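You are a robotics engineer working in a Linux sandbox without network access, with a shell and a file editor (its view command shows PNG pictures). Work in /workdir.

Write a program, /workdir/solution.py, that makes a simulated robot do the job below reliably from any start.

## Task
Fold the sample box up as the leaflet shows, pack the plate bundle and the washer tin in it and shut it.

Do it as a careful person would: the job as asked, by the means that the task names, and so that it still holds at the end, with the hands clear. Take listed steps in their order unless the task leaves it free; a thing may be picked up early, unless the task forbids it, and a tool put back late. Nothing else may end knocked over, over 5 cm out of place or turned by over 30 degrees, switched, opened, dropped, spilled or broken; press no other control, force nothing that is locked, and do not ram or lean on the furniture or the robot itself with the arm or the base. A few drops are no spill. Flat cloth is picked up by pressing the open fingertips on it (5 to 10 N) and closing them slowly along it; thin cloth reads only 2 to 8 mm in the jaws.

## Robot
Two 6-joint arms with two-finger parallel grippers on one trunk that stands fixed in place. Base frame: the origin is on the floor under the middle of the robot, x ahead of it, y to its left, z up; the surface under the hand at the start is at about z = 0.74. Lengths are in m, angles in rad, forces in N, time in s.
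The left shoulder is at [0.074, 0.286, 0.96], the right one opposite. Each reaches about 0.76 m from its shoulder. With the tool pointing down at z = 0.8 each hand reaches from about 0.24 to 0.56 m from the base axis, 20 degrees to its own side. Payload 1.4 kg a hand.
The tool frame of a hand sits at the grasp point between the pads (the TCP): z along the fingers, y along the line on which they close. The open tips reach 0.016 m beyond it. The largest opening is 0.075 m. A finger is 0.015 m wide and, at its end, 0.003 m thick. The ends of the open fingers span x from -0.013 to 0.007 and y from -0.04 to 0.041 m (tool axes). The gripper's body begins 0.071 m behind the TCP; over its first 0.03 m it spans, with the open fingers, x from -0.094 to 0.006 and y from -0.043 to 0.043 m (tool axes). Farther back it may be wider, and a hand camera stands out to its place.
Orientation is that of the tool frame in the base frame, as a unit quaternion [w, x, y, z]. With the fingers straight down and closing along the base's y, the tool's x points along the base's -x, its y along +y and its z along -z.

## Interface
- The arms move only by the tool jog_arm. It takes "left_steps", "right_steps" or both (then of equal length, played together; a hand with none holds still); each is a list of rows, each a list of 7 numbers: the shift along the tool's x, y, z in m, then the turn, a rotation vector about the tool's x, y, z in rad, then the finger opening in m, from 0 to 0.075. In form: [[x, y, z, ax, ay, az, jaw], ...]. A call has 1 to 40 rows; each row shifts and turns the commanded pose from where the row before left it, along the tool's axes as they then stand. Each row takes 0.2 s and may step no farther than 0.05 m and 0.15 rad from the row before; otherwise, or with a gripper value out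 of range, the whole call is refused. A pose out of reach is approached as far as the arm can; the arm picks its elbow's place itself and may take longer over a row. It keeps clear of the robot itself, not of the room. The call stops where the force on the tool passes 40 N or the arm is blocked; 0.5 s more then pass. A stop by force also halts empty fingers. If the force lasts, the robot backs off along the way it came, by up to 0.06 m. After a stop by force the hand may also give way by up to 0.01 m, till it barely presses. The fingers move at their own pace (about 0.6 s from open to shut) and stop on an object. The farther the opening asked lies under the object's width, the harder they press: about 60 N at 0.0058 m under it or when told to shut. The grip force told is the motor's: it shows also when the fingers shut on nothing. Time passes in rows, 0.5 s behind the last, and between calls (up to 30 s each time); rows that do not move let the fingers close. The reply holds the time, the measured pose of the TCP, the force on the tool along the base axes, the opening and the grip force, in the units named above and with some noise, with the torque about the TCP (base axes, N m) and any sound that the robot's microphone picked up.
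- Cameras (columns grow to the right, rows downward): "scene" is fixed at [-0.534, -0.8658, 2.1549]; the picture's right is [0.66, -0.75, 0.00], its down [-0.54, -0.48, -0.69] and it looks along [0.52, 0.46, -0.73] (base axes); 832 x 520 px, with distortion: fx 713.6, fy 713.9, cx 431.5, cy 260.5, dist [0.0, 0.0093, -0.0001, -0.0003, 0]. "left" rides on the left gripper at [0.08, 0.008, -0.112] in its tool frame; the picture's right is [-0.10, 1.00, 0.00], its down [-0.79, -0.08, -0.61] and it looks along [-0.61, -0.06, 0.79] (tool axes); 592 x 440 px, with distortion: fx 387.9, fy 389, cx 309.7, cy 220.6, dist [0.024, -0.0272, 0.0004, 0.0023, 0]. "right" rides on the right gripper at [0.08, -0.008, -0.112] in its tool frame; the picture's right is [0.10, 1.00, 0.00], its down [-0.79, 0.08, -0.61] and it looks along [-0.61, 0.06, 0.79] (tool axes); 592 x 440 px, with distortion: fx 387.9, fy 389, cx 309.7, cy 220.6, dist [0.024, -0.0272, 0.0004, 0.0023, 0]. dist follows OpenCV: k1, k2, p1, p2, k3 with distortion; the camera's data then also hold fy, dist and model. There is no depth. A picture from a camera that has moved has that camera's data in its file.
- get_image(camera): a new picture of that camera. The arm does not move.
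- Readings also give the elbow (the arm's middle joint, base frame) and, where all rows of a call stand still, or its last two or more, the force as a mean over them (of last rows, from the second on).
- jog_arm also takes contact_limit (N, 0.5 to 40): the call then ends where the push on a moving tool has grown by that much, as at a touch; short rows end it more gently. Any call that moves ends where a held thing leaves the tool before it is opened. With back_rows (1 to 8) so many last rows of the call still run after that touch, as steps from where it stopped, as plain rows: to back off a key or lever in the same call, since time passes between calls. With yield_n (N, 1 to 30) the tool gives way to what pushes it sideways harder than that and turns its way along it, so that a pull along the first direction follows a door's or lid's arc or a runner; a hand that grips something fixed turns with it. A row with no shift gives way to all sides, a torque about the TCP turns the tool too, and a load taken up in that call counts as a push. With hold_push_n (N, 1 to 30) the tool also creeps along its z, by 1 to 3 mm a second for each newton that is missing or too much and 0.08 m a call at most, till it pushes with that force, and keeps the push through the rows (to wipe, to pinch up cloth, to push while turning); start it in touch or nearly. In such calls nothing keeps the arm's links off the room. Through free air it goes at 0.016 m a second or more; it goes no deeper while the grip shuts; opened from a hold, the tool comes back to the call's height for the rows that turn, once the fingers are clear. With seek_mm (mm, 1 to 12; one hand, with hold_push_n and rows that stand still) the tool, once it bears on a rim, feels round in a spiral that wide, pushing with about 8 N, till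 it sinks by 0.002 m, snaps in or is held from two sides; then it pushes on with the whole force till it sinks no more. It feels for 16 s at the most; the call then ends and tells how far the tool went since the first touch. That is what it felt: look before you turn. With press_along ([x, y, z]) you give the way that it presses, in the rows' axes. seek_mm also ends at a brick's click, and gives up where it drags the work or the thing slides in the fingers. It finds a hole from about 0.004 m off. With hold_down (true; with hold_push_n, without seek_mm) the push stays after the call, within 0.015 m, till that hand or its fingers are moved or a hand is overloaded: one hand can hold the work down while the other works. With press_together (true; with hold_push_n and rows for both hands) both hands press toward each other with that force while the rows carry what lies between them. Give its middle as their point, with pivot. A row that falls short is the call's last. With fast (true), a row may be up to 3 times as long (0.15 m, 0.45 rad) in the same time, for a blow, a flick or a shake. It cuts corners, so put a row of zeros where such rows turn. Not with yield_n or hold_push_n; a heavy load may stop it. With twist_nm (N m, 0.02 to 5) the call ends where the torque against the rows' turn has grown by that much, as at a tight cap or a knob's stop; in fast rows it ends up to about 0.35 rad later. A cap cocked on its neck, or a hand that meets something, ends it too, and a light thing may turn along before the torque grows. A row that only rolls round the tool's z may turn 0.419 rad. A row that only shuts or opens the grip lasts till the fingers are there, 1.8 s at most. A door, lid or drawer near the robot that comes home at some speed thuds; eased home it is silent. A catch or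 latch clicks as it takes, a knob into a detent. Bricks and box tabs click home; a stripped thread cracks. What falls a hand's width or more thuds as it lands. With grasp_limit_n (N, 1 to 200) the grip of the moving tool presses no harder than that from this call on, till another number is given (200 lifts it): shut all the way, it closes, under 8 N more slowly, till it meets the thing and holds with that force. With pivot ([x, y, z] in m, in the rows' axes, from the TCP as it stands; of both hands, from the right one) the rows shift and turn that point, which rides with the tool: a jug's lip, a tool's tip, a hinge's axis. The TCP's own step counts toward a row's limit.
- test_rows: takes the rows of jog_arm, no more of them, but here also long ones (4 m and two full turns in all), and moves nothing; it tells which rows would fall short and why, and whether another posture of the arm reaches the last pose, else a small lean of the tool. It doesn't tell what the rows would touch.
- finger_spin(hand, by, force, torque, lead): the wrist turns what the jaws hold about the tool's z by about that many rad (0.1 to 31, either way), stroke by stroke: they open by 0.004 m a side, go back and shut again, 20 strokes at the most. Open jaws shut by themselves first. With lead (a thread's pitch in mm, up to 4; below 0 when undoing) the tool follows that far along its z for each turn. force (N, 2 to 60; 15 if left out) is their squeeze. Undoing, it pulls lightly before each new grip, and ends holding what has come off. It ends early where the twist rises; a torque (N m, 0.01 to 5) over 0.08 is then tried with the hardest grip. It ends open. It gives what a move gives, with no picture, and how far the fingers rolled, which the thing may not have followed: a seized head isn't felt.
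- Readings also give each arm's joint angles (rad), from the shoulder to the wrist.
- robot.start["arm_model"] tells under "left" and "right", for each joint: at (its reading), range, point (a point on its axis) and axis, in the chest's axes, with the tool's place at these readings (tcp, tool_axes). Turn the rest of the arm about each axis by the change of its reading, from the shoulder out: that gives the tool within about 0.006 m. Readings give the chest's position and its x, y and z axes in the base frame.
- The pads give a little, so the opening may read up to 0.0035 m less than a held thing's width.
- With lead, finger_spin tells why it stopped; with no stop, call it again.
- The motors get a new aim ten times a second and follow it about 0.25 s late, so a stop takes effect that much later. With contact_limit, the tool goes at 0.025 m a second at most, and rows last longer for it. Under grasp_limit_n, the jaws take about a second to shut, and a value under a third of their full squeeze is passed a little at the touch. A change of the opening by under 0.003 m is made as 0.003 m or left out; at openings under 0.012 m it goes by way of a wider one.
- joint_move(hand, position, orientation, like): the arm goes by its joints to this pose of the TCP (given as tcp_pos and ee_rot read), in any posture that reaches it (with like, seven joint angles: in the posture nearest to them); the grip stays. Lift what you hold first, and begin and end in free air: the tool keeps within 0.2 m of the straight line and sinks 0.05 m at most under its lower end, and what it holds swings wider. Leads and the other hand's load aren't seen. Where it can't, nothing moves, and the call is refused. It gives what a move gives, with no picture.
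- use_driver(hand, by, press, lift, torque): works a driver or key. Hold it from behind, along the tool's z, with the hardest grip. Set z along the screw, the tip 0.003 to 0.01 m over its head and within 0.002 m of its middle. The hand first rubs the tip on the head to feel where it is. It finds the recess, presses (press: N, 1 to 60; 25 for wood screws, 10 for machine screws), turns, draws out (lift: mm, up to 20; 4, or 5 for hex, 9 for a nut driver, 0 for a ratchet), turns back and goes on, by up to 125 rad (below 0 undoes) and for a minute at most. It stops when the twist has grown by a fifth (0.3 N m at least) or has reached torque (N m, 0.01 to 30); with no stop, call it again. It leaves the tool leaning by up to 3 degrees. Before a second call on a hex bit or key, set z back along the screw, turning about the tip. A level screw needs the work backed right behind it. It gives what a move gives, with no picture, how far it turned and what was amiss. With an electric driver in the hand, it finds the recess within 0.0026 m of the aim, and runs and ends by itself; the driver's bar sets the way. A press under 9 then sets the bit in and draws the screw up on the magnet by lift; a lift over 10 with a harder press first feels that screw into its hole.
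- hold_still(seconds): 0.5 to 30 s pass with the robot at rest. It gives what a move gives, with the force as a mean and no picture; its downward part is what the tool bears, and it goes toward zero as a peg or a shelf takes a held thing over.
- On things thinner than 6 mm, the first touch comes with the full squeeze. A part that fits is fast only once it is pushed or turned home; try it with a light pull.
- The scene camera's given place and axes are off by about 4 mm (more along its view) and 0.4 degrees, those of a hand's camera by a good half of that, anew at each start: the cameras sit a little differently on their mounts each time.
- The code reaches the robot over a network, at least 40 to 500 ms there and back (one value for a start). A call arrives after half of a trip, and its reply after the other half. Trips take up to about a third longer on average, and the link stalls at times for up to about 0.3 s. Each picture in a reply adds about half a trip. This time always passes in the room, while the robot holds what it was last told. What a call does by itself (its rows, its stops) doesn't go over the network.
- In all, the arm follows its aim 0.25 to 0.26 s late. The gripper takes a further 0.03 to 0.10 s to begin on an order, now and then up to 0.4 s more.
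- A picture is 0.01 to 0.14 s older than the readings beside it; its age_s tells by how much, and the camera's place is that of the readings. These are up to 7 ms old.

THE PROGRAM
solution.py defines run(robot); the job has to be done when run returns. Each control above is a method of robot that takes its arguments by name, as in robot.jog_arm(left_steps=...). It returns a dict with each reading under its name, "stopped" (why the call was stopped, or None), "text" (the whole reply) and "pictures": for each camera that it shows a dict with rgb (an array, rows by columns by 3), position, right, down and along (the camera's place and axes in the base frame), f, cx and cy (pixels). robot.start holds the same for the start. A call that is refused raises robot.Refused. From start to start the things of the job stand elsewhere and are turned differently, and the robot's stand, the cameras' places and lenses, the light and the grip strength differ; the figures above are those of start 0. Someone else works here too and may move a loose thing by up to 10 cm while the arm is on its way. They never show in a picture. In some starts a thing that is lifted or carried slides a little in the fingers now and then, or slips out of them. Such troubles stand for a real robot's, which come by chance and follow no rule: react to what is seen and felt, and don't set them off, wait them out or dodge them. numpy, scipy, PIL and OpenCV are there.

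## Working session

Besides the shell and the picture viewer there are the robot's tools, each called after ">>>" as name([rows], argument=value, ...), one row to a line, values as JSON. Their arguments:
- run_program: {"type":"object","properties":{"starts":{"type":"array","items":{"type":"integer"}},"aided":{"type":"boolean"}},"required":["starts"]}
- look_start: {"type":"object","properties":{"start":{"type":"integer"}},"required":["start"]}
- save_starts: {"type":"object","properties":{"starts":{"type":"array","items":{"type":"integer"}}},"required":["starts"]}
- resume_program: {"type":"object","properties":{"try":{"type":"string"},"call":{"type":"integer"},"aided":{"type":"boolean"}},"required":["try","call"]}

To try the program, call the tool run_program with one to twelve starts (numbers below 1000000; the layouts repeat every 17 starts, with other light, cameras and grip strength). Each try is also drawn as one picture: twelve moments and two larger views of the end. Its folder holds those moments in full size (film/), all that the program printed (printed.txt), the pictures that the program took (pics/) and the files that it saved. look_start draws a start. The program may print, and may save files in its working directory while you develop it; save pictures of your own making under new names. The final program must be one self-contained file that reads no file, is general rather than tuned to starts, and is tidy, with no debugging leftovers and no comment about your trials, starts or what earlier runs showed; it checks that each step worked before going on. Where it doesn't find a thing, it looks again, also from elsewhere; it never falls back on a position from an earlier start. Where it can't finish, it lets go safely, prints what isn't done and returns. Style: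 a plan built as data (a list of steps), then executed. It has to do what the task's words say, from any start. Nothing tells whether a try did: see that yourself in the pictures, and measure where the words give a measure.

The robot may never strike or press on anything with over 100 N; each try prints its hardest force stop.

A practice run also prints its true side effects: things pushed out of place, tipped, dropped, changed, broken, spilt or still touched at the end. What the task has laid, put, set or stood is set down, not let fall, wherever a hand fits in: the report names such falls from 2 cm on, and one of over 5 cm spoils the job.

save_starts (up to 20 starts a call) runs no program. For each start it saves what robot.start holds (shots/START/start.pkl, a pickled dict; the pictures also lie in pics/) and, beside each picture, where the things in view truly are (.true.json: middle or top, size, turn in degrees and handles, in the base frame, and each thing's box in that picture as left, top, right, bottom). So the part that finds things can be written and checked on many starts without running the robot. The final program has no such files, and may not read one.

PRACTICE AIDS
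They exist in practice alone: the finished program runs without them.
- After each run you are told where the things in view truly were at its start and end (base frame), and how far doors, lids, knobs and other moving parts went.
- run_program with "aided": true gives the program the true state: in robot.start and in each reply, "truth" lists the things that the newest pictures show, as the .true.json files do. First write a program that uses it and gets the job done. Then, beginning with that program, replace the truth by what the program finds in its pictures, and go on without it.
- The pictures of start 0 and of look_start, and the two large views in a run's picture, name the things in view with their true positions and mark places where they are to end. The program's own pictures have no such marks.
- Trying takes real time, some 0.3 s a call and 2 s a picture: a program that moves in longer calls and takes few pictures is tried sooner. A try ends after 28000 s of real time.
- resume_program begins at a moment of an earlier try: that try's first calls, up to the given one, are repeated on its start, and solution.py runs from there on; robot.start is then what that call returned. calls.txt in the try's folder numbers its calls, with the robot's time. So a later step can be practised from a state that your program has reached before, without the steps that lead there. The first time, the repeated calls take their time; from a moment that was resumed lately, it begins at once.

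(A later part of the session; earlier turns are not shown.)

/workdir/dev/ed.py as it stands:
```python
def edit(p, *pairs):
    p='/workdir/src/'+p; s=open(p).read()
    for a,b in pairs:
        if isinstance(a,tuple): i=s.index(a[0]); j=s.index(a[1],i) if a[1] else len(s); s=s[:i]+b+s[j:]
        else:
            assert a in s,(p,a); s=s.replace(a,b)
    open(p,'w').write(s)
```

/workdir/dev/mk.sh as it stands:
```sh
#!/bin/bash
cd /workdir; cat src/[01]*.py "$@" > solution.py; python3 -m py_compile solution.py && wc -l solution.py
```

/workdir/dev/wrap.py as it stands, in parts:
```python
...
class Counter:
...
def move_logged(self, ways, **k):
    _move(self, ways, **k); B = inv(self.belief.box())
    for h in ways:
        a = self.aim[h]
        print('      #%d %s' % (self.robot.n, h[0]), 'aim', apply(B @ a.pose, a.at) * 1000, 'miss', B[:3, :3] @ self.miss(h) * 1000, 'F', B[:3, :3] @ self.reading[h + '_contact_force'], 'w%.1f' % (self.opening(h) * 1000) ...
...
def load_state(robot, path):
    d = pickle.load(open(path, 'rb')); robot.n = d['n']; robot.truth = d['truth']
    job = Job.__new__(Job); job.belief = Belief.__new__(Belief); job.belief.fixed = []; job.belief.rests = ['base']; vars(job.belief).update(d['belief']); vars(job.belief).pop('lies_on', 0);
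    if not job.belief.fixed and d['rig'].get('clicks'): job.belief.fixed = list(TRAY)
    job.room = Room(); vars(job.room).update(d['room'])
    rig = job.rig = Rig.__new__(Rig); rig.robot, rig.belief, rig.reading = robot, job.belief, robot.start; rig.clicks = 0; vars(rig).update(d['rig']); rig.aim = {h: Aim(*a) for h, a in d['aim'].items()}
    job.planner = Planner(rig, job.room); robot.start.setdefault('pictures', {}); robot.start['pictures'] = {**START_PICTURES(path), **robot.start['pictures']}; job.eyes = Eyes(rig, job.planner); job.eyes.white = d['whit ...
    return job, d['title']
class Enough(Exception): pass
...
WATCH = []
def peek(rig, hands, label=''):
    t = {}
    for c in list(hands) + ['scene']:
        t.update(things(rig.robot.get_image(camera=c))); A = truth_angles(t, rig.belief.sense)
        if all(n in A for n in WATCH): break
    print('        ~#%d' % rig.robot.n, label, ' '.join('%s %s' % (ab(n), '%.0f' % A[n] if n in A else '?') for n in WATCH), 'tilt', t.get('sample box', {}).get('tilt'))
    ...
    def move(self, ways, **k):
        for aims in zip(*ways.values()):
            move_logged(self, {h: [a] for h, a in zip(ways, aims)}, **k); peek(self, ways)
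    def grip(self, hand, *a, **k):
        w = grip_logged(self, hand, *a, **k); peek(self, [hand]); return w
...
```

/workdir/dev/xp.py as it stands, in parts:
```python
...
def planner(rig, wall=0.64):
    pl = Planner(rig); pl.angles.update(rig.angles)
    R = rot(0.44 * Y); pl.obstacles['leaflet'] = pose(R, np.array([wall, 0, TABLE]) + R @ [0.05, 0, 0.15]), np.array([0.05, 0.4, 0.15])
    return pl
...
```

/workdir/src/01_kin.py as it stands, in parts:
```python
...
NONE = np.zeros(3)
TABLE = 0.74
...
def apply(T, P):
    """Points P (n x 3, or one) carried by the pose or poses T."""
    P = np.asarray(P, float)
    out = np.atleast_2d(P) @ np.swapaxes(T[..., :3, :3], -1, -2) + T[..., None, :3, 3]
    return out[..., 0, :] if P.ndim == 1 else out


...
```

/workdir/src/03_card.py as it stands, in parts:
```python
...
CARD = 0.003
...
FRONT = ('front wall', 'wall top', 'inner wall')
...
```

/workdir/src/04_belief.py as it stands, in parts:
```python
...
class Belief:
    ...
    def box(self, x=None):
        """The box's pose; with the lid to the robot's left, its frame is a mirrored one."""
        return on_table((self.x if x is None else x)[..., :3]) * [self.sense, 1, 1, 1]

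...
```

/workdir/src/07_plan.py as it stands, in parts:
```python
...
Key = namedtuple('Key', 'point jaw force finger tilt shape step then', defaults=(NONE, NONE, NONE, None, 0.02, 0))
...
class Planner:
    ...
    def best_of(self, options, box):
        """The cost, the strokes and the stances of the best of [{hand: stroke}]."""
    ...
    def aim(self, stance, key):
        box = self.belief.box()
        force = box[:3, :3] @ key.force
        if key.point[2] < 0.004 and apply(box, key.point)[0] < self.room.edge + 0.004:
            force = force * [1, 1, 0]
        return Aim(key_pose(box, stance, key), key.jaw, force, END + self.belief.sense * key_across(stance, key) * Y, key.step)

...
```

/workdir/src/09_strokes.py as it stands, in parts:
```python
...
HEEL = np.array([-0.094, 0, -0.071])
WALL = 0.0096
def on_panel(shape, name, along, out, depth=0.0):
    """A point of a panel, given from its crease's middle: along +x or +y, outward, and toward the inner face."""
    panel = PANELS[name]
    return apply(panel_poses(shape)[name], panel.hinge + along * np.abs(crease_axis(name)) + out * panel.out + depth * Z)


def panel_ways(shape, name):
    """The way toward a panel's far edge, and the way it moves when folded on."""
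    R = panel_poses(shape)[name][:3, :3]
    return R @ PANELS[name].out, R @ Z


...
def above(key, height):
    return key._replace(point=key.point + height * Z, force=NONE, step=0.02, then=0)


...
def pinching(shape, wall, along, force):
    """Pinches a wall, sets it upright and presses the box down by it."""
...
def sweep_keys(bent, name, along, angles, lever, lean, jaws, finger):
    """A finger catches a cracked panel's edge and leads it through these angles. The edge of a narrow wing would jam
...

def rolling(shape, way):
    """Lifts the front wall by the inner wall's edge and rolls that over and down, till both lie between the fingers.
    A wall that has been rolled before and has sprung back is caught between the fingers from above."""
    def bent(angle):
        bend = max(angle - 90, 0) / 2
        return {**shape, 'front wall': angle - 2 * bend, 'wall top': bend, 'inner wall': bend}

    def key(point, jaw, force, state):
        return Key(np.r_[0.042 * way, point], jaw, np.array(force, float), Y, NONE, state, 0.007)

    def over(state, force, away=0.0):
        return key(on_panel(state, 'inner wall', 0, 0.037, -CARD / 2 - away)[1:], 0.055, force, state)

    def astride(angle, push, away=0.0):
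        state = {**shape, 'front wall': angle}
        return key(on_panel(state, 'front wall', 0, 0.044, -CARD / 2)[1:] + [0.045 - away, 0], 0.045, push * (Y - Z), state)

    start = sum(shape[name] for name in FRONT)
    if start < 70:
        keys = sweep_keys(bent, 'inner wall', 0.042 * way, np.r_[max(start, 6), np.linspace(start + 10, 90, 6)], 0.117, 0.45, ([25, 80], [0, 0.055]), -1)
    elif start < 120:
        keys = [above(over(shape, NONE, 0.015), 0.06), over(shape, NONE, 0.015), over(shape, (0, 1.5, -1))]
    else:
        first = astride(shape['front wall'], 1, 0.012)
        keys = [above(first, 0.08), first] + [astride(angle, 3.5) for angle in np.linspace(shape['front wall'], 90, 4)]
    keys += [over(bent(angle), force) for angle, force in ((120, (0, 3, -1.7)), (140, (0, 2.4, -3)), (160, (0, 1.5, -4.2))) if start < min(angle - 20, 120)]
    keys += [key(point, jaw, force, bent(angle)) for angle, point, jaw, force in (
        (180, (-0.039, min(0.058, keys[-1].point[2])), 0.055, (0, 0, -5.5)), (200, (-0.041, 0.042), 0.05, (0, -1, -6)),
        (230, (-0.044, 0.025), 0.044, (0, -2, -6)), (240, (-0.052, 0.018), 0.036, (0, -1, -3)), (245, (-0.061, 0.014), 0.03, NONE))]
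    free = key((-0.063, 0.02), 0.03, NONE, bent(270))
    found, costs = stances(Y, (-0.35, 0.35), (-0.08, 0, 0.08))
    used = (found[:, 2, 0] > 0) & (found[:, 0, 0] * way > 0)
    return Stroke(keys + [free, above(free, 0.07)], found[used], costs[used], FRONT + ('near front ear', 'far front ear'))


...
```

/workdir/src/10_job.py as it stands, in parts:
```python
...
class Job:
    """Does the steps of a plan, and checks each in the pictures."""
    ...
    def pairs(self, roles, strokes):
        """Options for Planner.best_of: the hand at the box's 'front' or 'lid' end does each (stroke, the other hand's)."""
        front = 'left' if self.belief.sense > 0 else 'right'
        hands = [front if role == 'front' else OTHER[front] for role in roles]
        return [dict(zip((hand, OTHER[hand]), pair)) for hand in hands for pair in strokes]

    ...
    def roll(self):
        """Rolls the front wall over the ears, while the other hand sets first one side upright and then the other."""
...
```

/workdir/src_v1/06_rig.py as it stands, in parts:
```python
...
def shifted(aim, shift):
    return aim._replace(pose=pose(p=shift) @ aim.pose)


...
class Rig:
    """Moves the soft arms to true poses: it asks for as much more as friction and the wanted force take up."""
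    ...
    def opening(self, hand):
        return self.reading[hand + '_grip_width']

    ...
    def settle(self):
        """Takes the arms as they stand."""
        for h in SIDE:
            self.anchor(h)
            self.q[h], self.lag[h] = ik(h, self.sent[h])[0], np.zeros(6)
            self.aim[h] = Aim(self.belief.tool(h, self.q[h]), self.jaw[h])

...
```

>>> resume_program(try="126_start221", call=158, aided=true)

```text
start 221: the program ran to its end; ended at 452 s after 3 calls; force stops 0; side effects: sample box inner is still touched; sample box right side is still touched; sample box front is still touched; picture: runs/128_start221/film.png
truly, at the start (base frame, m): sample box middle [0.324, 0.105, 0.741], turned -174.0 degrees; plate bundle middle [0.347, -0.306, 0.748], turned -33.0 degrees; sample box inside top [0.325, 0.103, 0.743], turned -174.0 degrees; washer tin middle [0.473, -0.294, 0.748], turned -116.0 degrees; sample box right back ear middle [0.223, -0.015, 0.741], turned to 0.0 degrees (shut 90.0, open 0.0); sample box right side middle [0.211, 0.092, 0.741], turned to -0.0 degrees (shut 90.0, open 0.0); sample box back wall middle [0.337, -0.003, 0.741], turned to -0.0 degrees (shut 90.0, open 0.0); sample box right lid wing middle [0.246, -0.122, 0.741], turned to 0.0 degrees (shut 90.0, open 0.0); sample box lid middle [0.348, -0.107, 0.741], turned to 0.0 degrees (shut 90.0, open 0.0); sample box right front ear middle [0.199, 0.199, 0.741], turned to -0.0 degrees (shut 90.0, open 0.0); sample box front wall middle [0.312, 0.214, 0.741], turned to -0.0 degrees (shut 90.0, open 0.0); sample box left back ear middle [0.45, 0.011, 0.741], turned to 0.0 degrees (shut 90.0, open 0.0); sample box left side middle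 [0.438, 0.118, 0.741], turned to -0.0 degrees (shut 90.0, open 0.0); sample box wall top middle [0.309, 0.244, 0.741], turned to -0.0 degrees (shut 90.0, open 0.0); sample box left lid wing middle [0.451, -0.099, 0.741], turned to 0.0 degrees (shut 90.0, open 0.0); sample box inner wall middle [0.305, 0.275, 0.741], turned to 0.0 degrees (shut 90.0, open 0.0)
truly, at the end (base frame, m): sample box middle [0.391, 0.125, 0.741], turned -179.0 degrees; sample box inside top [0.391, 0.123, 0.743], turned -179.0 degrees; sample box inner wall middle [0.39, 0.19, 0.78], turned to 130.6 degrees (shut 90.0, open 0.0); sample box front wall middle [0.389, 0.206, 0.769], turned to 90.4 degrees (shut 90.0, open 0.0); sample box right front ear middle [0.332, 0.202, 0.769], turned to 89.9 degrees (shut 90.0, open 0.0); sample box wall top middle [0.389, 0.205, 0.8], turned to 17.6 degrees (shut 90.0, open 0.0); sample box right back ear middle [0.336, 0.044, 0.769], turned to 87.5 degrees (shut 90.0, open 0.0); sample box right side middle [0.305, 0.123, 0.769], turned to 90.1 degrees (shut 90.0, open 0.0); sample box back wall middle [0.394, 0.016, 0.742], turned to 0.1 degrees (shut 90.0, open 0.0); sample box left side middle [0.479, 0.127, 0.769], turned to 86.8 degrees (shut 90.0, open 0.0); sample box left back ear middle [0.452, 0.045, 0.771], turned to 84.1 degrees (shut 90.0, open 0.0); sample box right lid wing middle [0.293, -0.094, 0.746], turned to 11.7 degrees (shut 90.0, open 0.0); sample box lid middle [0.396, -0.088, 0.742], turned to -0.1 degrees (shut 90.0, open 0.0); sample box left lid wing middle [0.499, -0.089, 0.742], turned to 1.1 degrees (shut 90.0, open 0.0); sample box lid flap middle [0.398, -0.188, 0.742], turned to 0.1 degrees (shut 90.0, open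 0.0); folded work shirt middle [0.39, 0.546, 0.769], turned -89.0 degrees
truly, parts that move: sample box right back ear turns from 90 (shut) to 0 (open) degrees: 0 at the start, 0 to 87.6 on the way, 87.5 at the end; sample box right side turns from 90 (shut) to 0 (open) degrees: -0 at the start, -0 to 90.1 on the way, 90.1 at the end; sample box back wall turns from 90 (shut) to 0 (open) degrees: -0 at the start, -0.2 to 0.1 on the way, 0.1 at the end; sample box right lid wing turns from 90 (shut) to 0 (open) degrees: 0 at the start, 0 to 11.8 on the way, 11.7 at the end; sample box lid turns from 90 (shut) to 0 (open) degrees: 0 at the start, -0.1 to 0.1 on the way, -0.1 at the end; sample box right front ear turns from 90 (shut) to 0 (open) degrees: -0 at the start, -0 to 94.5 on the way, 89.9 at the end; sample box front wall turns from 90 (shut) to 0 (open) degrees: -0 at the start, -0 to 90.4 on the way, 90.4 at the end; sample box left back ear turns from 90 (shut) to 0 (open) degrees: 0 at the start, 0 to 84.3 on the way, 84.1 at the end
```

```bash
cd /workdir; cat > dev/x.py <<'EOF'
def squeeze_wall(self, hand, astride):
    rig = self.rig; WATCH[:] = FRONT
    press = shifted(astride, (TABLE + 0.056 - apply(astride.pose, HEEL)[2]) * Z)._replace(jaw=0.0, force=-25 * Z, at=HEEL, step=0.005)
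    for _ in range(3):
        w = rig.grip(hand, 0.0, 8, grasp_limit_n=200); peek(rig, [hand], 'squeezed')
        rig.grip(hand, 0.0, 6, grasp_limit_n=9); peek(rig, [hand], 'light')
        rig.move({hand: [press] * 3}); peek(rig, [hand], 'pressed')
        if w < WALL + 0.004: break
        rig.move({hand: [astride._replace(jaw=0.0)]})
    rig.grip(hand, 0.02, 5, grasp_limit_n=200); peek(rig, [hand], 'open')
Job.squeeze_wall = squeeze_wall
def run(robot):
    job, _ = load_state(Counter(robot), '/workdir/runs/126_start221/state0147.pkl')
    job.roll()
EOF
dev/mk.sh dev/wrap.py dev/x.py
```

```text
2490 solution.py
```

>>> resume_program(try="126_start221", call=147, aided=true)

```text
start 221: the program ran to its end; ended at 465 s after 20 calls; force stops 0; side effects: none; picture: runs/129_start221/film.png
truly, at the start (base frame, m): sample box middle [0.324, 0.105, 0.741], turned -174.0 degrees; plate bundle middle [0.347, -0.306, 0.748], turned -33.0 degrees; sample box inside top [0.325, 0.103, 0.743], turned -174.0 degrees; washer tin middle [0.473, -0.294, 0.748], turned -116.0 degrees; sample box right back ear middle [0.223, -0.015, 0.741], turned to 0.0 degrees (shut 90.0, open 0.0); sample box right side middle [0.211, 0.092, 0.741], turned to -0.0 degrees (shut 90.0, open 0.0); sample box back wall middle [0.337, -0.003, 0.741], turned to -0.0 degrees (shut 90.0, open 0.0); sample box right lid wing middle [0.246, -0.122, 0.741], turned to 0.0 degrees (shut 90.0, open 0.0); sample box lid middle [0.348, -0.107, 0.741], turned to 0.0 degrees (shut 90.0, open 0.0); sample box right front ear middle [0.199, 0.199, 0.741], turned to -0.0 degrees (shut 90.0, open 0.0); sample box front wall middle [0.312, 0.214, 0.741], turned to -0.0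 degrees (shut 90.0, open 0.0); sample box left back ear middle [0.45, 0.011, 0.741], turned to 0.0 degrees (shut 90.0, open 0.0); sample box left side middle [0.438, 0.118, 0.741], turned to -0.0 degrees (shut 90.0, open 0.0); sample box wall top middle [0.309, 0.244, 0.741], turned to -0.0 degrees (shut 90.0, open 0.0); sample box left lid wing middle [0.451, -0.099, 0.741], turned to 0.0 degrees (shut 90.0, open 0.0); sample box inner wall middle [0.305, 0.275, 0.741], turned to 0.0 degrees (shut 90.0, open 0.0)
truly, at the end (base frame, m): sample box middle [0.39, 0.124, 0.741], turned -179.0 degrees; sample box inside top [0.39, 0.122, 0.743], turned -179.0 degrees; washer tin middle [0.473, -0.294, 0.748], turned -116.0 degrees; sample box wall top middle [0.389, 0.203, 0.797], turned to 84.0 degrees (shut 90.0, open 0.0); sample box right front ear middle [0.332, 0.201, 0.769], turned to 89.6 degrees (shut 90.0, open 0.0); sample box inner wall middle [0.389, 0.199, 0.77], turned to 95.3 degrees (shut 90.0, open 0.0); sample box front wall middle [0.389, 0.206, 0.769], turned to 89.5 degrees (shut 90.0, open 0.0); sample box right back ear middle [0.335, 0.044, 0.769], turned to 87.6 degrees (shut 90.0, open 0.0); sample box right side middle [0.304, 0.122, 0.769], turned to 90.4 degrees (shut 90.0, open 0.0); sample box left front ear middle [0.446, 0.204, 0.769], turned to 89.6 degrees (shut 90.0, open 0.0); sample box back wall middle [0.392, 0.015, 0.742], turned to 0.0 degrees (shut 90.0, open 0.0); sample box left side middle [0.477, 0.126, 0.769], turned to 89.0 degrees (shut 90.0, open 0.0); sample box left back ear middle [0.45, 0.044, 0.769], turned to 84.1 degrees (shut 90.0, open 0.0); sample box right lid wing middle [0.292, -0.094, 0.746], turned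 to 11.7 degrees (shut 90.0, open 0.0); sample box lid middle [0.394, -0.089, 0.742], turned to -0.0 degrees (shut 90.0, open 0.0); sample box left lid wing middle [0.498, -0.09, 0.742], turned to 1.1 degrees (shut 90.0, open 0.0)
truly, parts that move: sample box right back ear turns from 90 (shut) to 0 (open) degrees: 0 at the start, 0 to 87.6 on the way, 87.6 at the end; sample box right side turns from 90 (shut) to 0 (open) degrees: -0 at the start, -0 to 90.4 on the way, 90.4 at the end; sample box back wall turns from 90 (shut) to 0 (open) degrees: -0 at the start, -0.2 to 0.2 on the way, 0 at the end; sample box right lid wing turns from 90 (shut) to 0 (open) degrees: 0 at the start, 0 to 11.8 on the way, 11.7 at the end; sample box lid turns from 90 (shut) to 0 (open) degrees: 0 at the start, -0.1 to 0.1 on the way, -0 at the end; sample box right front ear turns from 90 (shut) to 0 (open) degrees: -0 at the start, -0 to 94.4 on the way, 89.6 at the end; sample box front wall turns from 90 (shut) to 0 (open) degrees: -0 at the start, -0 to 90.5 on the way, 89.5 at the end; sample box left back ear turns from 90 (shut) to 0 (open) degrees: 0 at the start, 0 to 84.3 on the way, 84.1 at the end
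```

```bash
cd /workdir; cut -c1-150 runs/129_start221/log.txt | tail -32
```

```text
    plan cost 2.9 option 0 of 2 {'l': ([0.34, -0.03, -0.94], [0.94, -0.08, 0.34]), 'r': ([0.0, -0.64, -0.76], [0.0, 0.76, -0.64])} at [404.2 121.5] 0.
    fit #149 l 92/102 [-1.   1.3  1.6] 0.1s
    fit #150 r 58/60 [-0.4 -0.9  0.5] 0.1s
      #151 r aim [-86.5  45.   36.1] miss [0.3 0.6 0.8] F [-1.3 -1.4 12.3] w2.1
      #152 l aim [  42.  -207.8    2.2] miss [2.6 2.  2.8] F [-1.4 -1.1  3.8] w0.0
      #153 l aim [ 42.  -43.6  81.6] miss [1.  3.7 0.3] F [ 0.7 -0.   4.4] w56.1
    plan cost 0.5 option 0 of 2 {'l': ([0.34, -0.03, -0.94], [0.94, -0.08, 0.34]), 'r': ([0.0, -0.39, -0.92], [0.0, 0.92, -0.39])} at [403.6 121.9] 0.
      #154 r aim [-86.5  45.  101.1] miss [0.1 1.1 0.4] F [ 2.1  0.5 -1.2] w39.9
      #156 r aim [86.5 45.  35.6] miss [ 0.6 -0.5  0.2] F [-0.6  0.3 12.8] w2.1
      #157 l aim [ 42.  -61.   16.7] miss [-7.7  7.6  0.9] F [-3.5  2.1  3.3] w28.8
      #158 l grip 0 -> 8.4
        ~#159 squeezed fw 90 wt 57 iw 122 tilt 0
      #160 l grip 0 -> 9.0
        ~#161 light fw 90 wt 59 iw 120 tilt 0
      #162 l aim [-79.3 -68.3  56. ] miss [-3.6 -1.8  8.3] F [-1.1  0.7 28.9] w9.0
        ~#163 pressed fw 90 wt 61 iw 118 tilt 0
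  ** #164 heard: click, click
      #164 l grip 20 -> 19.8
        ~#165 open fw 90 wt 83 iw 97 tilt 0
      #166 l aim [ 42.  -63.   92.7] miss [-0.4 -1.9 -0.1] F [ 0.7 -0.7 -1.5] w28.5
      #167 r aim [ 86.5  45.  100.6] miss [1.3 2.6 0.1] F [ 0.2 -0.3 -1.1] w39.9
```

```bash
cd /workdir; python3 - <<'EOF'
s=open('dev/x.py').read()
s=s[:s.index('def run(robot)')]+'''def run(robot):
    job, _ = load_state(Counter(robot), '/workdir/runs/126_start221/state0147.pkl')
    shape = job.belief.shape
    _, strokes, stances = job.planner.best_of(job.pairs(('front',), [(rolling(shape, way), pinching(shape, 'far side', 0.045, 10)) for way in (1, -1)]), job.belief.box())
    job.rig.jaw = {'left': 0.0, 'right': 0.001}
    job.rig.settle()
    job.rig.move({'right': [job.rig.aim['right']._replace(force=-12 * Z)]})
    job.squeeze_wall('left', job.planner.aim(stances['left'], strokes['left'].keys[-2]))
'''
open('dev/x.py','w').write(s)
EOF
dev/mk.sh dev/wrap.py dev/x.py
```

```text
2495 solution.py
```

>>> resume_program(try="126_start221", call=158, aided=true)

```text
start 221: the program ran to its end; ended at 493 s after 30 calls; force stops 0; side effects: sample box front is still touched; sample box inner is still touched; sample box right side is still touched; picture: runs/130_start221/film.png
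truly, at the start (base frame, m): sample box middle [0.324, 0.105, 0.741], turned -174.0 degrees; plate bundle middle [0.347, -0.306, 0.748], turned -33.0 degrees; sample box inside top [0.325, 0.103, 0.743], turned -174.0 degrees; washer tin middle [0.473, -0.294, 0.748], turned -116.0 degrees; sample box right back ear middle [0.223, -0.015, 0.741], turned to 0.0 degrees (shut 90.0, open 0.0); sample box right side middle [0.211, 0.092, 0.741], turned to -0.0 degrees (shut 90.0, open 0.0); sample box back wall middle [0.337, -0.003, 0.741], turned to -0.0 degrees (shut 90.0, open 0.0); sample box right lid wing middle [0.246, -0.122, 0.741], turned to 0.0 degrees (shut 90.0, open 0.0); sample box lid middle [0.348, -0.107, 0.741], turned to 0.0 degrees (shut 90.0, open 0.0); sample box right front ear middle [0.199, 0.199, 0.741], turned to -0.0 degrees (shut 90.0, open 0.0); sample box front wall middle [0.312, 0.214, 0.741], turned to -0.0 degrees (shut 90.0, open 0.0); sample box left back ear middle [0.45, 0.011, 0.741], turned to 0.0 degrees (shut 90.0, open 0.0); sample box left side middle [0.438, 0.118, 0.741], turned to -0.0 degrees (shut 90.0, open 0.0); sample box wall top middle [0.309, 0.244, 0.741], turned to -0.0 degrees (shut 90.0, open 0.0); sample box left lid wing middle [0.451, -0.099, 0.741], turned to 0.0 degrees (shut 90.0, open 0.0); sample box inner wall middle [0.305, 0.275, 0.741], turned to 0.0 degrees (shut 90.0, open 0.0)
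truly, at the end (base frame, m): sample box middle [0.391, 0.126, 0.742], turned -179.0 degrees; sample box inside top [0.391, 0.124, 0.743], turned -179.0 degrees; sample box inner wall middle [0.389, 0.196, 0.776], turned to 129.4 degrees (shut 90.0, open 0.0); sample box front wall middle [0.389, 0.207, 0.77], turned to 90.5 degrees (shut 90.0, open 0.0); sample box right front ear middle [0.332, 0.202, 0.769], turned to 90.0 degrees (shut 90.0, open 0.0); sample box wall top middle [0.389, 0.205, 0.8], turned to 35.6 degrees (shut 90.0, open 0.0); sample box right back ear middle [0.336, 0.045, 0.769], turned to 87.5 degrees (shut 90.0, open 0.0); sample box right side middle [0.305, 0.124, 0.769], turned to 90.2 degrees (shut 90.0, open 0.0); sample box back wall middle [0.394, 0.016, 0.742], turned to 0.1 degrees (shut 90.0, open 0.0); sample box left side middle [0.478, 0.128, 0.77], turned to 89.6 degrees (shut 90.0, open 0.0); sample box left back ear middle [0.45, 0.046, 0.77], turned to 84.1 degrees (shut 90.0, open 0.0); sample box right lid wing middle [0.293, -0.093, 0.746], turned to 11.7 degrees (shut 90.0, open 0.0); sample box lid middle [0.396, -0.088, 0.742], turned to -0.1 degrees (shut 90.0, open 0.0); sample box left lid wing middle [0.499, -0.089, 0.743], turned to 1.1 degrees (shut 90.0, open 0.0); sample box lid flap middle [0.398, -0.187, 0.742], turned to 0.1 degrees (shut 90.0, open 0.0); folded work shirt middle [0.39, 0.546, 0.769], turned -89.0 degrees
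truly, parts that move: sample box right back ear turns from 90 (shut) to 0 (open) degrees: 0 at the start, 0 to 87.5 on the way, 87.5 at the end; sample box right side turns from 90 (shut) to 0 (open) degrees: -0 at the start, -0 to 91.7 on the way, 90.2 at the end; sample box back wall turns from 90 (shut) to 0 (open) degrees: -0 at the start, -0 to 0.1 on the way, 0.1 at the end; sample box right lid wing turns from 90 (shut) to 0 (open) degrees: 0 at the start, 0 to 11.7 on the way, 11.7 at the end; sample box lid turns from 90 (shut) to 0 (open) degrees: 0 at the start, -0.1 to 0 on the way, -0.1 at the end; sample box right front ear turns from 90 (shut) to 0 (open) degrees: -0 at the start, -0 to 90 on the way, 90 at the end; sample box front wall turns from 90 (shut) to 0 (open) degrees: -0 at the start, -0 to 90.5 on the way, 90.5 at the end; sample box left back ear turns from 90 (shut) to 0 (open) degrees: 0 at the start, 0 to 84.1 on the way, 84.1 at the end
```

```bash
cd /workdir; cut -c1-150 runs/130_start221/log.txt | tail -32
```

```text
    plan cost 2.9 option 0 of 2 {'l': ([0.34, -0.03, -0.94], [0.94, -0.08, 0.34]), 'r': ([0.0, -0.64, -0.76], [0.0, 0.76, -0.64])} at [404.2 121.5] 0.
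      #150 r aim [88.6 48.4 33.1] miss [-1.3 -3.1  2.7] F [-0.5 -0.1 13.7] w2.1
      #151 l grip 0 -> 35.4
        ~#152 squeezed fw 90 wt 13 iw 134 tilt 0
      #153 l grip 0 -> 35.7
        ~#154 light fw 90 wt 15 iw 132 tilt 0
      #155 l aim [-79.3 -68.3  56. ] miss [-2.5  8.1  8.4] F [ 2.1  4.3 27.6] w36.0
        ~#156 pressed fw 90 wt 18 iw 131 tilt 0
      #157 l aim [ 42.  -63.   22.7] miss [-4.7 10.4 -2. ] F [ 2.1  2.2 -0.5] w35.7
      #158 l grip 0 -> 34.2
        ~#159 squeezed fw 90 wt 7 iw 139 tilt 2
      #160 l grip 0 -> 34.8
        ~#161 light fw 90 wt 11 iw 135 tilt 2
      #162 l aim [-79.3 -68.3  56. ] miss [-1.7  7.   9.3] F [ 2.4  2.7 29.2] w34.8
        ~#163 pressed fw 90 wt 19 iw 133 tilt 0
      #164 l aim [ 42.  -63.   22.7] miss [-5.4  8.8 -3.6] F [-0.5  2.6 -1.5] w34.5
      #165 l grip 0 -> 33.3
        ~#166 squeezed fw 90 wt 9 iw 140 tilt 1
      #167 l grip 0 -> 33.6
        ~#168 light fw 90 wt 12 iw 137 tilt 1
      #169 l aim [-79.3 -68.3  56. ] miss [-2.   4.8  9.4] F [ 1.7  1.7 29.9] w30.9
        ~#170 pressed fw 90 wt 22 iw 133 tilt 0
      #171 l aim [ 42.  -63.   22.7] miss [-6.5  7.1 -4.7] F [-1.5  0.4 -2.1] w23.4
  !! #172 stopped in row 2 (left hand): the held thing left the tool; the commanded pose is now the measured o
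      #176 l grip 20 -> 19.2
        ~#177 open fw 90 wt 36 iw 129 tilt 0
```

```bash
cd /workdir; python3 - <<'EOF'
s=open('dev/x.py').read()
s='''def squeeze_wall(self, hand, astride):
    rig = self.rig; WATCH[:] = FRONT
    press = shifted(astride, (TABLE + 0.056 - apply(astride.pose, HEEL)[2]) * Z)._replace(jaw=0.0, force=-25 * Z, at=HEEL, step=0.005)
    for k in range(3):
        w = rig.grip(hand, 0.0, 8, grasp_limit_n=200); peek(rig, [hand], 'squeezed')
        if w < WALL + 0.004: break
        rig.grip(hand, w + 0.004); peek(rig, [hand], 'eased')
        rig.move({hand: [shifted(astride, (0.008 + 0.007 * k) * Z)._replace(jaw=w + 0.004, step=0.004)]}); peek(rig, [hand], 'lifted')
    rig.grip(hand, 0.0, 6, grasp_limit_n=9); peek(rig, [hand], 'light')
    rig.move({hand: [press] * 3}); peek(rig, [hand], 'pressed')
    rig.grip(hand, 0.02, 5, grasp_limit_n=200); peek(rig, [hand], 'open')
Job.squeeze_wall = squeeze_wall
'''+s[s.index('def run(robot)'):]
open('dev/x.py','w').write(s)
EOF
dev/mk.sh dev/wrap.py dev/x.py
```

```text
2496 solution.py
```

>>> resume_program(try="126_start221", call=158, aided=true)

```text
start 221: the program ran to its end; ended at 472 s after 17 calls; force stops 0; side effects: sample box inner is still touched; sample box right side is still touched; sample box roll is still touched; picture: runs/131_start221/film.png
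truly, at the start (base frame, m): sample box middle [0.324, 0.105, 0.741], turned -174.0 degrees; plate bundle middle [0.347, -0.306, 0.748], turned -33.0 degrees; sample box inside top [0.325, 0.103, 0.743], turned -174.0 degrees; washer tin middle [0.473, -0.294, 0.748], turned -116.0 degrees; sample box right back ear middle [0.223, -0.015, 0.741], turned to 0.0 degrees (shut 90.0, open 0.0); sample box right side middle [0.211, 0.092, 0.741], turned to -0.0 degrees (shut 90.0, open 0.0); sample box back wall middle [0.337, -0.003, 0.741], turned to -0.0 degrees (shut 90.0, open 0.0); sample box right lid wing middle [0.246, -0.122, 0.741], turned to 0.0 degrees (shut 90.0, open 0.0); sample box lid middle [0.348, -0.107, 0.741], turned to 0.0 degrees (shut 90.0, open 0.0); sample box right front ear middle [0.199, 0.199, 0.741], turned to -0.0 degrees (shut 90.0, open 0.0); sample box front wall middle [0.312, 0.214, 0.741], turned to -0.0 degrees (shut 90.0, open 0.0); sample box left back ear middle [0.45, 0.011, 0.741], turned to 0.0 degrees (shut 90.0, open 0.0); sample box left side middle [0.438, 0.118, 0.741], turned to -0.0 degrees (shut 90.0, open 0.0); sample box wall top middle [0.309, 0.244, 0.741], turned to -0.0 degrees (shut 90.0, open 0.0); sample box left lid wing middle [0.451, -0.099, 0.741], turned to 0.0 degrees (shut 90.0, open 0.0); sample box inner wall middle [0.305, 0.275, 0.741], turned to 0.0 degrees (shut 90.0, open 0.0)
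truly, at the end (base frame, m): sample box middle [0.392, 0.124, 0.741], turned -180.0 degrees; sample box inside top [0.392, 0.122, 0.743], turned -180.0 degrees; sample box front wall middle [0.391, 0.205, 0.769], turned to 90.5 degrees (shut 90.0, open 0.0); sample box right front ear middle [0.334, 0.202, 0.769], turned to 90.1 degrees (shut 90.0, open 0.0); sample box inner wall middle [0.391, 0.199, 0.769], turned to 90.7 degrees (shut 90.0, open 0.0); sample box wall top middle [0.391, 0.202, 0.796], turned to 89.4 degrees (shut 90.0, open 0.0); sample box right back ear middle [0.336, 0.044, 0.769], turned to 87.5 degrees (shut 90.0, open 0.0); sample box right side middle [0.306, 0.123, 0.769], turned to 90.0 degrees (shut 90.0, open 0.0); sample box left front ear middle [0.449, 0.202, 0.769], turned to 90.4 degrees (shut 90.0, open 0.0); sample box back wall middle [0.393, 0.015, 0.741], turned to 0.1 degrees (shut 90.0, open 0.0); sample box left side middle [0.479, 0.125, 0.769], turned to 89.2 degrees (shut 90.0, open 0.0); sample box left back ear middle [0.45, 0.043, 0.769], turned to 84.1 degrees (shut 90.0, open 0.0); sample box right lid wing middle [0.291, -0.093, 0.746], turned to 11.7 degrees (shut 90.0, open 0.0); sample box lid middle [0.394, -0.089, 0.742], turned to -0.1 degrees (shut 90.0, open 0.0); sample box left lid wing middle [0.497, -0.092, 0.742], turned to 1.1 degrees (shut 90.0, open 0.0); sample box lid flap middle [0.395, -0.189, 0.742], turned to 0.1 degrees (shut 90.0, open 0.0)
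truly, parts that move: sample box right back ear turns from 90 (shut) to 0 (open) degrees: 0 at the start, 0 to 87.5 on the way, 87.5 at the end; sample box right side turns from 90 (shut) to 0 (open) degrees: -0 at the start, -0 to 90.3 on the way, 90 at the end; sample box back wall turns from 90 (shut) to 0 (open) degrees: -0 at the start, -0 to 0.1 on the way, 0.1 at the end; sample box right lid wing turns from 90 (shut) to 0 (open) degrees: 0 at the start, 0 to 11.7 on the way, 11.7 at the end; sample box lid turns from 90 (shut) to 0 (open) degrees: 0 at the start, -0.1 to 0 on the way, -0.1 at the end; sample box right front ear turns from 90 (shut) to 0 (open) degrees: -0 at the start, -0 to 90.1 on the way, 90.1 at the end; sample box front wall turns from 90 (shut) to 0 (open) degrees: -0 at the start, -0 to 90.6 on the way, 90.5 at the end; sample box left back ear turns from 90 (shut) to 0 (open) degrees: 0 at the start, 0 to 84.1 on the way, 84.1 at the end
```

```bash
cd /workdir; cut -c1-150 runs/131_start221/log.txt | tail -32
```

```text
    plan cost 2.9 option 0 of 2 {'l': ([0.34, -0.03, -0.94], [0.94, -0.08, 0.34]), 'r': ([0.0, -0.64, -0.76], [0.0, 0.76, -0.64])} at [404.2 121.5] 0.
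      #150 r aim [88.6 48.4 33.1] miss [-1.2 -3.   2.6] F [-0.1  0.1 13.8] w2.1
      #151 l grip 0 -> 35.4
        ~#152 squeezed fw 90 wt 13 iw 134 tilt 0
      #153 l grip 39 -> 39.6
        ~#154 eased fw 89 wt 20 iw 124 tilt 0
      #155 l aim [ 42.  -63.   30.7] miss [-5.7 12.1 -1.9] F [ 0.2  0.9 -0.2] w39.3
        ~#156 lifted fw 88 wt 20 iw 119 tilt 0
      #157 l grip 0 -> 8.1
        ~#158 squeezed fw 91 wt 56 iw 123 tilt 0
      #159 l grip 0 -> 9.0
        ~#160 light fw 90 wt 58 iw 121 tilt 0
      #161 l aim [-79.3 -68.3  56. ] miss [-1.6 -3.2  8.1] F [-0.  -0.7 27.8] w9.0
        ~#162 pressed fw 90 wt 64 iw 115 tilt 0
  ** #163 heard: click, click
      #163 l grip 20 -> 20.1
        ~#164 open fw 90 wt 89 iw 91 tilt 0
```

```bash
cd /workdir/dev; cat > /tmp/e.py <<'EOF'
from ed import edit
s = open('/workdir/src/09_strokes.py').read()
old = s[s.index('def rolling(shape, way):'):s.index("    free = key((-0.063, 0.02)")]
new = '''def rolling(shape, way):
    """Lifts the front wall by the inner wall's edge and rolls that over and down, till both lie between the fingers.
    The finger bears near the creases and pulls outward, so that the narrow wall top takes its share of the bend.
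    A wall that has been rolled before and has sprung back is led up again by that pull."""
    def bent(angle):
        bend = max(angle - 90, 0) / 2
        return {**shape, 'front wall': angle - 2 * bend, 'wall top': bend, 'inner wall': bend}

    def key(point, jaw, force, state):
        return Key(np.r_[0.042 * way, point], jaw, np.array(force, float), Y, NONE, state, 0.007)

    def over(state, out, push, pull, away=0.0):
        outward, onward = panel_ways(state, 'inner wall')
        return key(on_panel(state, 'inner wall', 0, out, -CARD / 2 - away)[1:], 0.055, push * onward + pull * outward, state)

    start, bend = sum(shape[name] for name in FRONT), shape['wall top'] + shape['inner wall']
    if start < 70:
        keys = sweep_keys(bent, 'inner wall', 0.042 * way, np.r_[max(start, 6), np.linspace(start + 10, 90, 6)], 0.117, 0.45, ([25, 80], [0, 0.055]), -1)
        keys.append(over(bent(95), 0.025, 1.5, -1))
    else:
        first = over(shape, 0.024, 0, 0, 0.025)
        keys = [above(first, 0.06), first, over(shape, 0.024, 2.5, 0)]
        keys += [over({**shape, 'front wall': angle}, 0.026, 4, 2.5) for angle in np.linspace(shape['front wall'], 90, 5)]
    keys += [over(bent(angle), *bearing) for angle, *bearing in ((115, 0.026, 4.2, 1.5), (137, 0.028, 4.5, 2.2), (160, 0.031, 4.8, 2.2)) if angle > 100 + bend]
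    keys += [key((y, min(z, keys[-1].point[2])), jaw, force, bent(angle)) for angle, y, z, jaw, force in (
        (180, -0.044, 0.058, 0.052, (0, 1.5, -5.5)), (200, -0.045, 0.044, 0.047, (0, 0, -6)), (230, -0.05, 0.03, 0.04, (0, -2, -6)),
        (240, -0.055, 0.023, 0.034, (0, -1, -3)), (245, -0.061, 0.018, 0.03, NONE))]
'''
edit('09_strokes.py', (old, new))
s = open('/workdir/src/10_job.py').read()
old = s[s.index('    def squeeze_wall('):s.index("            rig.grip(hand, 0.0, 6, grasp_limit_n=9)")]
new = '''    def squeeze_wall(self, hand, astride):
        """Squeezes the inner wall in, from higher up if its edge jams on the finger. The fingers then hold it lightly,
        while the heel of the hand presses its tabs home."""
        rig = self.rig
        for rise in (0.008, 0.015, 0.022):
            if rig.grip(hand, 0.0, 8, grasp_limit_n=200) < WALL + 0.004:
                break
            rig.grip(hand, rig.opening(hand) + 0.004)
            rig.move({hand: [shifted(astride, rise * Z)._replace(jaw=rig.jaw[hand], step=0.004)]})
        if -0.003 < rig.opening(hand) - WALL < 0.004:
'''
edit('10_job.py', (old, new))
EOF
PYTHONPATH=$PYTHONPATH:. python3 /tmp/e.py; cat > x.py <<'EOF'
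def run(robot):
    job, _ = load_state(Counter(robot), '/workdir/runs/126_start221/state0147.pkl')
    WATCH[:] = FRONT
    def move(self, ways, **k):
        move_logged(self, ways, **k)
        if 'left' in ways: peek(self, ['left'])
    Rig.move = move
    job.roll()
EOF
cd ..; dev/mk.sh dev/wrap.py dev/x.py
```

```text
2488 solution.py
```

>>> resume_program(try="126_start221", call=147, aided=true)

```text
start 221: the program ran to its end; ended at 464 s after 21 calls; force stops 0; side effects: none; picture: runs/132_start221/film.png
truly, at the start (base frame, m): sample box middle [0.324, 0.105, 0.741], turned -174.0 degrees; plate bundle middle [0.347, -0.306, 0.748], turned -33.0 degrees; sample box inside top [0.325, 0.103, 0.743], turned -174.0 degrees; washer tin middle [0.473, -0.294, 0.748], turned -116.0 degrees; sample box right back ear middle [0.223, -0.015, 0.741], turned to 0.0 degrees (shut 90.0, open 0.0); sample box right side middle [0.211, 0.092, 0.741], turned to -0.0 degrees (shut 90.0, open 0.0); sample box back wall middle [0.337, -0.003, 0.741], turned to -0.0 degrees (shut 90.0, open 0.0); sample box right lid wing middle [0.246, -0.122, 0.741], turned to 0.0 degrees (shut 90.0, open 0.0); sample box lid middle [0.348, -0.107, 0.741], turned to 0.0 degrees (shut 90.0, open 0.0); sample box right front ear middle [0.199, 0.199, 0.741], turned to -0.0 degrees (shut 90.0, open 0.0); sample box front wall middle [0.312, 0.214, 0.741], turned to -0.0 degrees (shut 90.0, open 0.0); sample box left back ear middle [0.45, 0.011, 0.741], turned to 0.0 degrees (shut 90.0, open 0.0); sample box left side middle [0.438, 0.118, 0.741], turned to -0.0 degrees (shut 90.0, open 0.0); sample box wall top middle [0.309, 0.244, 0.741], turned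 to -0.0 degrees (shut 90.0, open 0.0); sample box left lid wing middle [0.451, -0.099, 0.741], turned to 0.0 degrees (shut 90.0, open 0.0); sample box inner wall middle [0.305, 0.275, 0.741], turned to 0.0 degrees (shut 90.0, open 0.0)
truly, at the end (base frame, m): sample box middle [0.391, 0.117, 0.741], turned -179.0 degrees; sample box inside top [0.391, 0.115, 0.743], turned -179.0 degrees; washer tin middle [0.473, -0.294, 0.748], turned -116.0 degrees; sample box wall top middle [0.389, 0.195, 0.797], turned to 89.0 degrees (shut 90.0, open 0.0); sample box right front ear middle [0.332, 0.194, 0.769], turned to 89.6 degrees (shut 90.0, open 0.0); sample box front wall middle [0.389, 0.198, 0.769], turned to 89.5 degrees (shut 90.0, open 0.0); sample box inner wall middle [0.389, 0.191, 0.769], turned to 90.2 degrees (shut 90.0, open 0.0); sample box right side middle [0.305, 0.115, 0.769], turned to 90.2 degrees (shut 90.0, open 0.0); sample box right back ear middle [0.336, 0.036, 0.769], turned to 87.3 degrees (shut 90.0, open 0.0); sample box left front ear middle [0.447, 0.196, 0.769], turned to 89.6 degrees (shut 90.0, open 0.0); sample box back wall middle [0.393, 0.007, 0.742], turned to 0.0 degrees (shut 90.0, open 0.0); sample box left side middle [0.478, 0.118, 0.769], turned to 89.3 degrees (shut 90.0, open 0.0); sample box left back ear middle [0.45, 0.036, 0.769], turned to 83.8 degrees (shut 90.0, open 0.0); sample box right lid wing middle [0.293, -0.102, 0.746], turned to 11.7 degrees (shut 90.0, open 0.0); sample box lid middle [0.395, -0.097, 0.742], turned to -0.0 degrees (shut 90.0, open 0.0); sample box left lid wing middle [0.499, -0.098, 0.742], turned to 1.1 degrees (shut 90.0, open 0.0)
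truly, parts that move: sample box right back ear turns from 90 (shut) to 0 (open) degrees: 0 at the start, 0 to 87.6 on the way, 87.3 at the end; sample box right side turns from 90 (shut) to 0 (open) degrees: -0 at the start, -0 to 91 on the way, 90.2 at the end; sample box back wall turns from 90 (shut) to 0 (open) degrees: -0 at the start, -0.2 to 0.2 on the way, 0 at the end; sample box right lid wing turns from 90 (shut) to 0 (open) degrees: 0 at the start, 0 to 11.8 on the way, 11.7 at the end; sample box lid turns from 90 (shut) to 0 (open) degrees: 0 at the start, -0.1 to 0.1 on the way, -0 at the end; sample box right front ear turns from 90 (shut) to 0 (open) degrees: -0 at the start, -0 to 95.5 on the way, 89.6 at the end; sample box front wall turns from 90 (shut) to 0 (open) degrees: -0 at the start, -0 to 90.7 on the way, 89.5 at the end; sample box left back ear turns from 90 (shut) to 0 (open) degrees: 0 at the start, 0 to 84.3 on the way, 83.8 at the end
```

```bash
cd /workdir; cut -c1-150 runs/132_start221/log.txt | tail -32
```

```text
    plan cost 2.8 option 0 of 2 {'l': ([0.34, -0.03, -0.94], [0.94, -0.08, 0.34]), 'r': ([0.0, -0.64, -0.76], [0.0, 0.76, -0.64])} at [404.2 121.5] 0.
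    fit #149 l 95/104 [-1.1  1.   1.4] 0.1s
    fit #150 r 57/59 [-0.1 -0.9  0.5] 0.1s
      #151 r aim [-86.5  45.   36.1] miss [-0.2  0.9 -0.2] F [-1.6 -0.9 13.2] w2.1
      #152 l aim [  42.  -207.8    2.2] miss [2.6 0.6 2.3] F [ 0.2 -0.4  5.3] w0.0
        ~#153  fw 8 wt 1 iw -0 tilt 0
      #154 l aim [ 42.  -49.2  79. ] miss [1.6 2.3 1.2] F [ 0.4 -3.5  4.9] w53.4
        ~#155  fw 91 wt 30 iw 36 tilt 0
    plan cost 0.5 option 0 of 2 {'l': ([0.34, -0.03, -0.94], [0.94, -0.08, 0.34]), 'r': ([0.0, -0.39, -0.92], [0.0, 0.92, -0.39])} at [403.7 121.8] 0.
      #156 r aim [-86.5  45.  101.1] miss [ 0.5  1.9 -1.1] F [ 0.8  0.2 -1.4] w39.9
      #158 r aim [86.5 45.  35.6] miss [-0.   1.1  0. ] F [ 0.4  1.5 10.9] w2.1
      #159 l aim [ 42.  -61.   20.7] miss [-2.4 11.8  1.5] F [1.4 1.7 2.3] w30.3
        ~#160  fw 89 wt 97 iw 61 tilt 0
      #161 l grip 0 -> 8.7
      #162 l grip 0 -> 9.3
  ** #163 heard: click, click
      #163 l aim [-79.3 -68.3  56. ] miss [1.3 1.7 6.1] F [-0.9  1.5 26.9] w9.6
        ~#164  fw 90 wt 87 iw 94 tilt 0
      #165 l grip 20 -> 20.4
      #166 l aim [ 42.  -63.   92.7] miss [ 0.2  0.5 -1.2] F [-0.7  0.1 -0.5] w30.6
        ~#167  fw 90 wt 89 iw 90 tilt 0
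      #168 r aim [ 86.5  45.  100.6] miss [2.  2.  0.6] F [ 1.2  1.9 -0.3] w39.9
```

```bash
cd /workdir/dev; cat > /tmp/e.py <<'EOF'
from ed import edit
edit('09_strokes.py', ("""if angle > 100 + bend]
""", """if angle > 100 + bend]
    keys.append(keys[-1]._replace(force=1.5 * Y - 4.8 * Z))
"""))
EOF
PYTHONPATH=$PYTHONPATH:. python3 /tmp/e.py; cat > x.py <<'EOF'
def run(robot):
    job, _ = load_state(Counter(robot), '/workdir/runs/126_start221/state0169.pkl')
    WATCH[:] = FRONT
    def move(self, ways, **k):
        move_logged(self, ways, **k)
        if 'left' in ways: peek(self, ['left'])
    Rig.move = move
    job.roll()
EOF
cd ..; dev/mk.sh dev/wrap.py dev/x.py
```

```text
2489 solution.py
```

>>> resume_program(try="126_start221", call=169, aided=true)

```text
start 221: the program crashed; ended at 501 s after 15 calls; force stops 0; side effects: sample box inner is still touched; sample box left side is still touched; picture: runs/133_start221/film.png
truly, at the start (base frame, m): sample box middle [0.324, 0.105, 0.741], turned -174.0 degrees; plate bundle middle [0.347, -0.306, 0.748], turned -33.0 degrees; sample box inside top [0.325, 0.103, 0.743], turned -174.0 degrees; washer tin middle [0.473, -0.294, 0.748], turned -116.0 degrees; sample box right back ear middle [0.223, -0.015, 0.741], turned to 0.0 degrees (shut 90.0, open 0.0); sample box right side middle [0.211, 0.092, 0.741], turned to -0.0 degrees (shut 90.0, open 0.0); sample box back wall middle [0.337, -0.003, 0.741], turned to -0.0 degrees (shut 90.0, open 0.0); sample box right lid wing middle [0.246, -0.122, 0.741], turned to 0.0 degrees (shut 90.0, open 0.0); sample box lid middle [0.348, -0.107, 0.741], turned to 0.0 degrees (shut 90.0, open 0.0); sample box right front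 ear middle [0.199, 0.199, 0.741], turned to -0.0 degrees (shut 90.0, open 0.0); sample box front wall middle [0.312, 0.214, 0.741], turned to -0.0 degrees (shut 90.0, open 0.0); sample box left back ear middle [0.45, 0.011, 0.741], turned to 0.0 degrees (shut 90.0, open 0.0); sample box left side middle [0.438, 0.118, 0.741], turned to -0.0 degrees (shut 90.0, open 0.0); sample box wall top middle [0.309, 0.244, 0.741], turned to -0.0 degrees (shut 90.0, open 0.0); sample box left lid wing middle [0.451, -0.099, 0.741], turned to 0.0 degrees (shut 90.0, open 0.0); sample box inner wall middle [0.305, 0.275, 0.741], turned to 0.0 degrees (shut 90.0, open 0.0)
truly, at the end (base frame, m): sample box middle [0.388, 0.129, 0.741], turned -179.0 degrees; sample box inside top [0.388, 0.127, 0.743], turned -179.0 degrees; washer tin middle [0.473, -0.294, 0.748], turned -116.0 degrees; sample box inner wall middle [0.387, 0.192, 0.797], turned to 92.9 degrees (shut 90.0, open 0.0); sample box wall top middle [0.386, 0.219, 0.799], turned to 18.3 degrees (shut 90.0, open 0.0); sample box left back ear middle [0.446, 0.048, 0.769], turned to 83.8 degrees (shut 90.0, open 0.0); sample box right front ear middle [0.327, 0.199, 0.77], turned to 103.8 degrees (shut 90.0, open 0.0); sample box front wall middle [0.387, 0.215, 0.769], turned to 80.2 degrees (shut 90.0, open 0.0); sample box left side middle [0.474, 0.13, 0.769], turned to 90.4 degrees (shut 90.0, open 0.0); sample box left front ear middle [0.444, 0.208, 0.769], turned to 89.1 degrees (shut 90.0, open 0.0); sample box right side middle [0.3, 0.127, 0.769], turned to 87.1 degrees (shut 90.0, open 0.0); sample box back wall middle [0.389, 0.019, 0.742], turned to 0.1 degrees (shut 90.0, open 0.0); sample box right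 back ear middle [0.33, 0.048, 0.77], turned to 87.3 degrees (shut 90.0, open 0.0); sample box left lid wing middle [0.494, -0.086, 0.742], turned to 1.1 degrees (shut 90.0, open 0.0); sample box lid middle [0.391, -0.085, 0.742], turned to -0.1 degrees (shut 90.0, open 0.0); folding leaflet middle [0.69, 0.039, 0.873], turned -102.0 degrees
truly, parts that move: sample box right back ear turns from 90 (shut) to 0 (open) degrees: 0 at the start, 0 to 87.5 on the way, 87.3 at the end; sample box right side turns from 90 (shut) to 0 (open) degrees: -0 at the start, -0 to 90.1 on the way, 87.1 at the end; sample box back wall turns from 90 (shut) to 0 (open) degrees: -0 at the start, -0.1 to 3.7 on the way, 0.1 at the end; sample box right lid wing turns from 90 (shut) to 0 (open) degrees: 0 at the start, 0 to 11.7 on the way, 11.7 at the end; sample box lid turns from 90 (shut) to 0 (open) degrees: 0 at the start, -0.1 to 0.7 on the way, -0.1 at the end; sample box right front ear turns from 90 (shut) to 0 (open) degrees: -0 at the start, -0 to 103.9 on the way, 103.8 at the end; sample box front wall turns from 90 (shut) to 0 (open) degrees: -0 at the start, -0 to 90.4 on the way, 80.2 at the end; sample box left back ear turns from 90 (shut) to 0 (open) degrees: 0 at the start, 0 to 84.1 on the way, 83.8 at the end
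Traceback (most recent call last):
  File "solution.py", line 2489, in run
    job.roll()
    ~~~~~~~~^^
  File "solution.py", line 2001, in roll
    raise Failure('the wall has slipped off the finger')
<run_path>.Failure: the wall has slipped off the finger
```

```bash
cd /workdir; grep -v "plan cost" runs/133_start221/log.txt | cut -c1-150 | tail -32; grep "plan cost" runs/133_start221/log.txt | cut -c1-150 | head -2; sed -i 's/state0169/state0204/' dev/x.py;  dev/mk.sh dev/wrap.py dev/x.py
```

```text
    fit #171 l 56/58 [ 0.3  0.3 -0.2] 0.1s
    fit #172 r 41/73 [0. 0. 0.] 0.1s
      #173 l aim [ 19.5 -35.2  73. ] miss [-0.6  0.4 -1. ] F [ 0.2 -0.3 -0.4] w50.1
      #173 r aim [ 27.1 234.3  73. ] miss [0.6 0.9 0.8] F [-0.7 -0.5 -0.2] w50.1
        ~#174  fw 50 wt 15 iw 76 tilt 0
    fit #177 l 161/196 [ 4.9  2.2 -0.7] 0.1s
    fit #178 r 79/106 [1.5 0.6 0.1] 0.1s
    fit #177 l 162/196 [-1.1 -5.3 -0.6] 0.1s
    fit #178 r 78/107 [ 1.4  0.5 -0. ] 0.1s
  #178 486s cpu3  base [397.7 122.4 180.2] err [10.6 -5.3 -1. ] tilt 0
      fw 46(50) wt 45(15!!) iw 50(76!!) ns 85(85) nw 12(12) nfe 90(89) nbe 87(87) fs 86(85~) ffe 87(87) fbe 84(84)
    fit #180 l 72/82 [-1.9  1.8 -0.4] 0.1s
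    fit #181 r 38/52 [-0.7  0.1 -0.8] 0.1s
      #182 r aim [-86.5  45.   36.1] miss [-4.2  0.6  0.5] F [1.5 1.8 9.9] w2.1
      #183 l aim [ 42.  -50.9  64.2] miss [-6.   6.3 -6.7] F [-1.8  0.4  2.1] w54.9
        ~#184  fw 80 wt 18 iw 93 tilt 0
    plan cost 100.0 option None of 2  at [410.6 133.5] 0.1s
    plan cost 100.0 option None of 2  at [405. 120.] 0.1s
2489 solution.py
```

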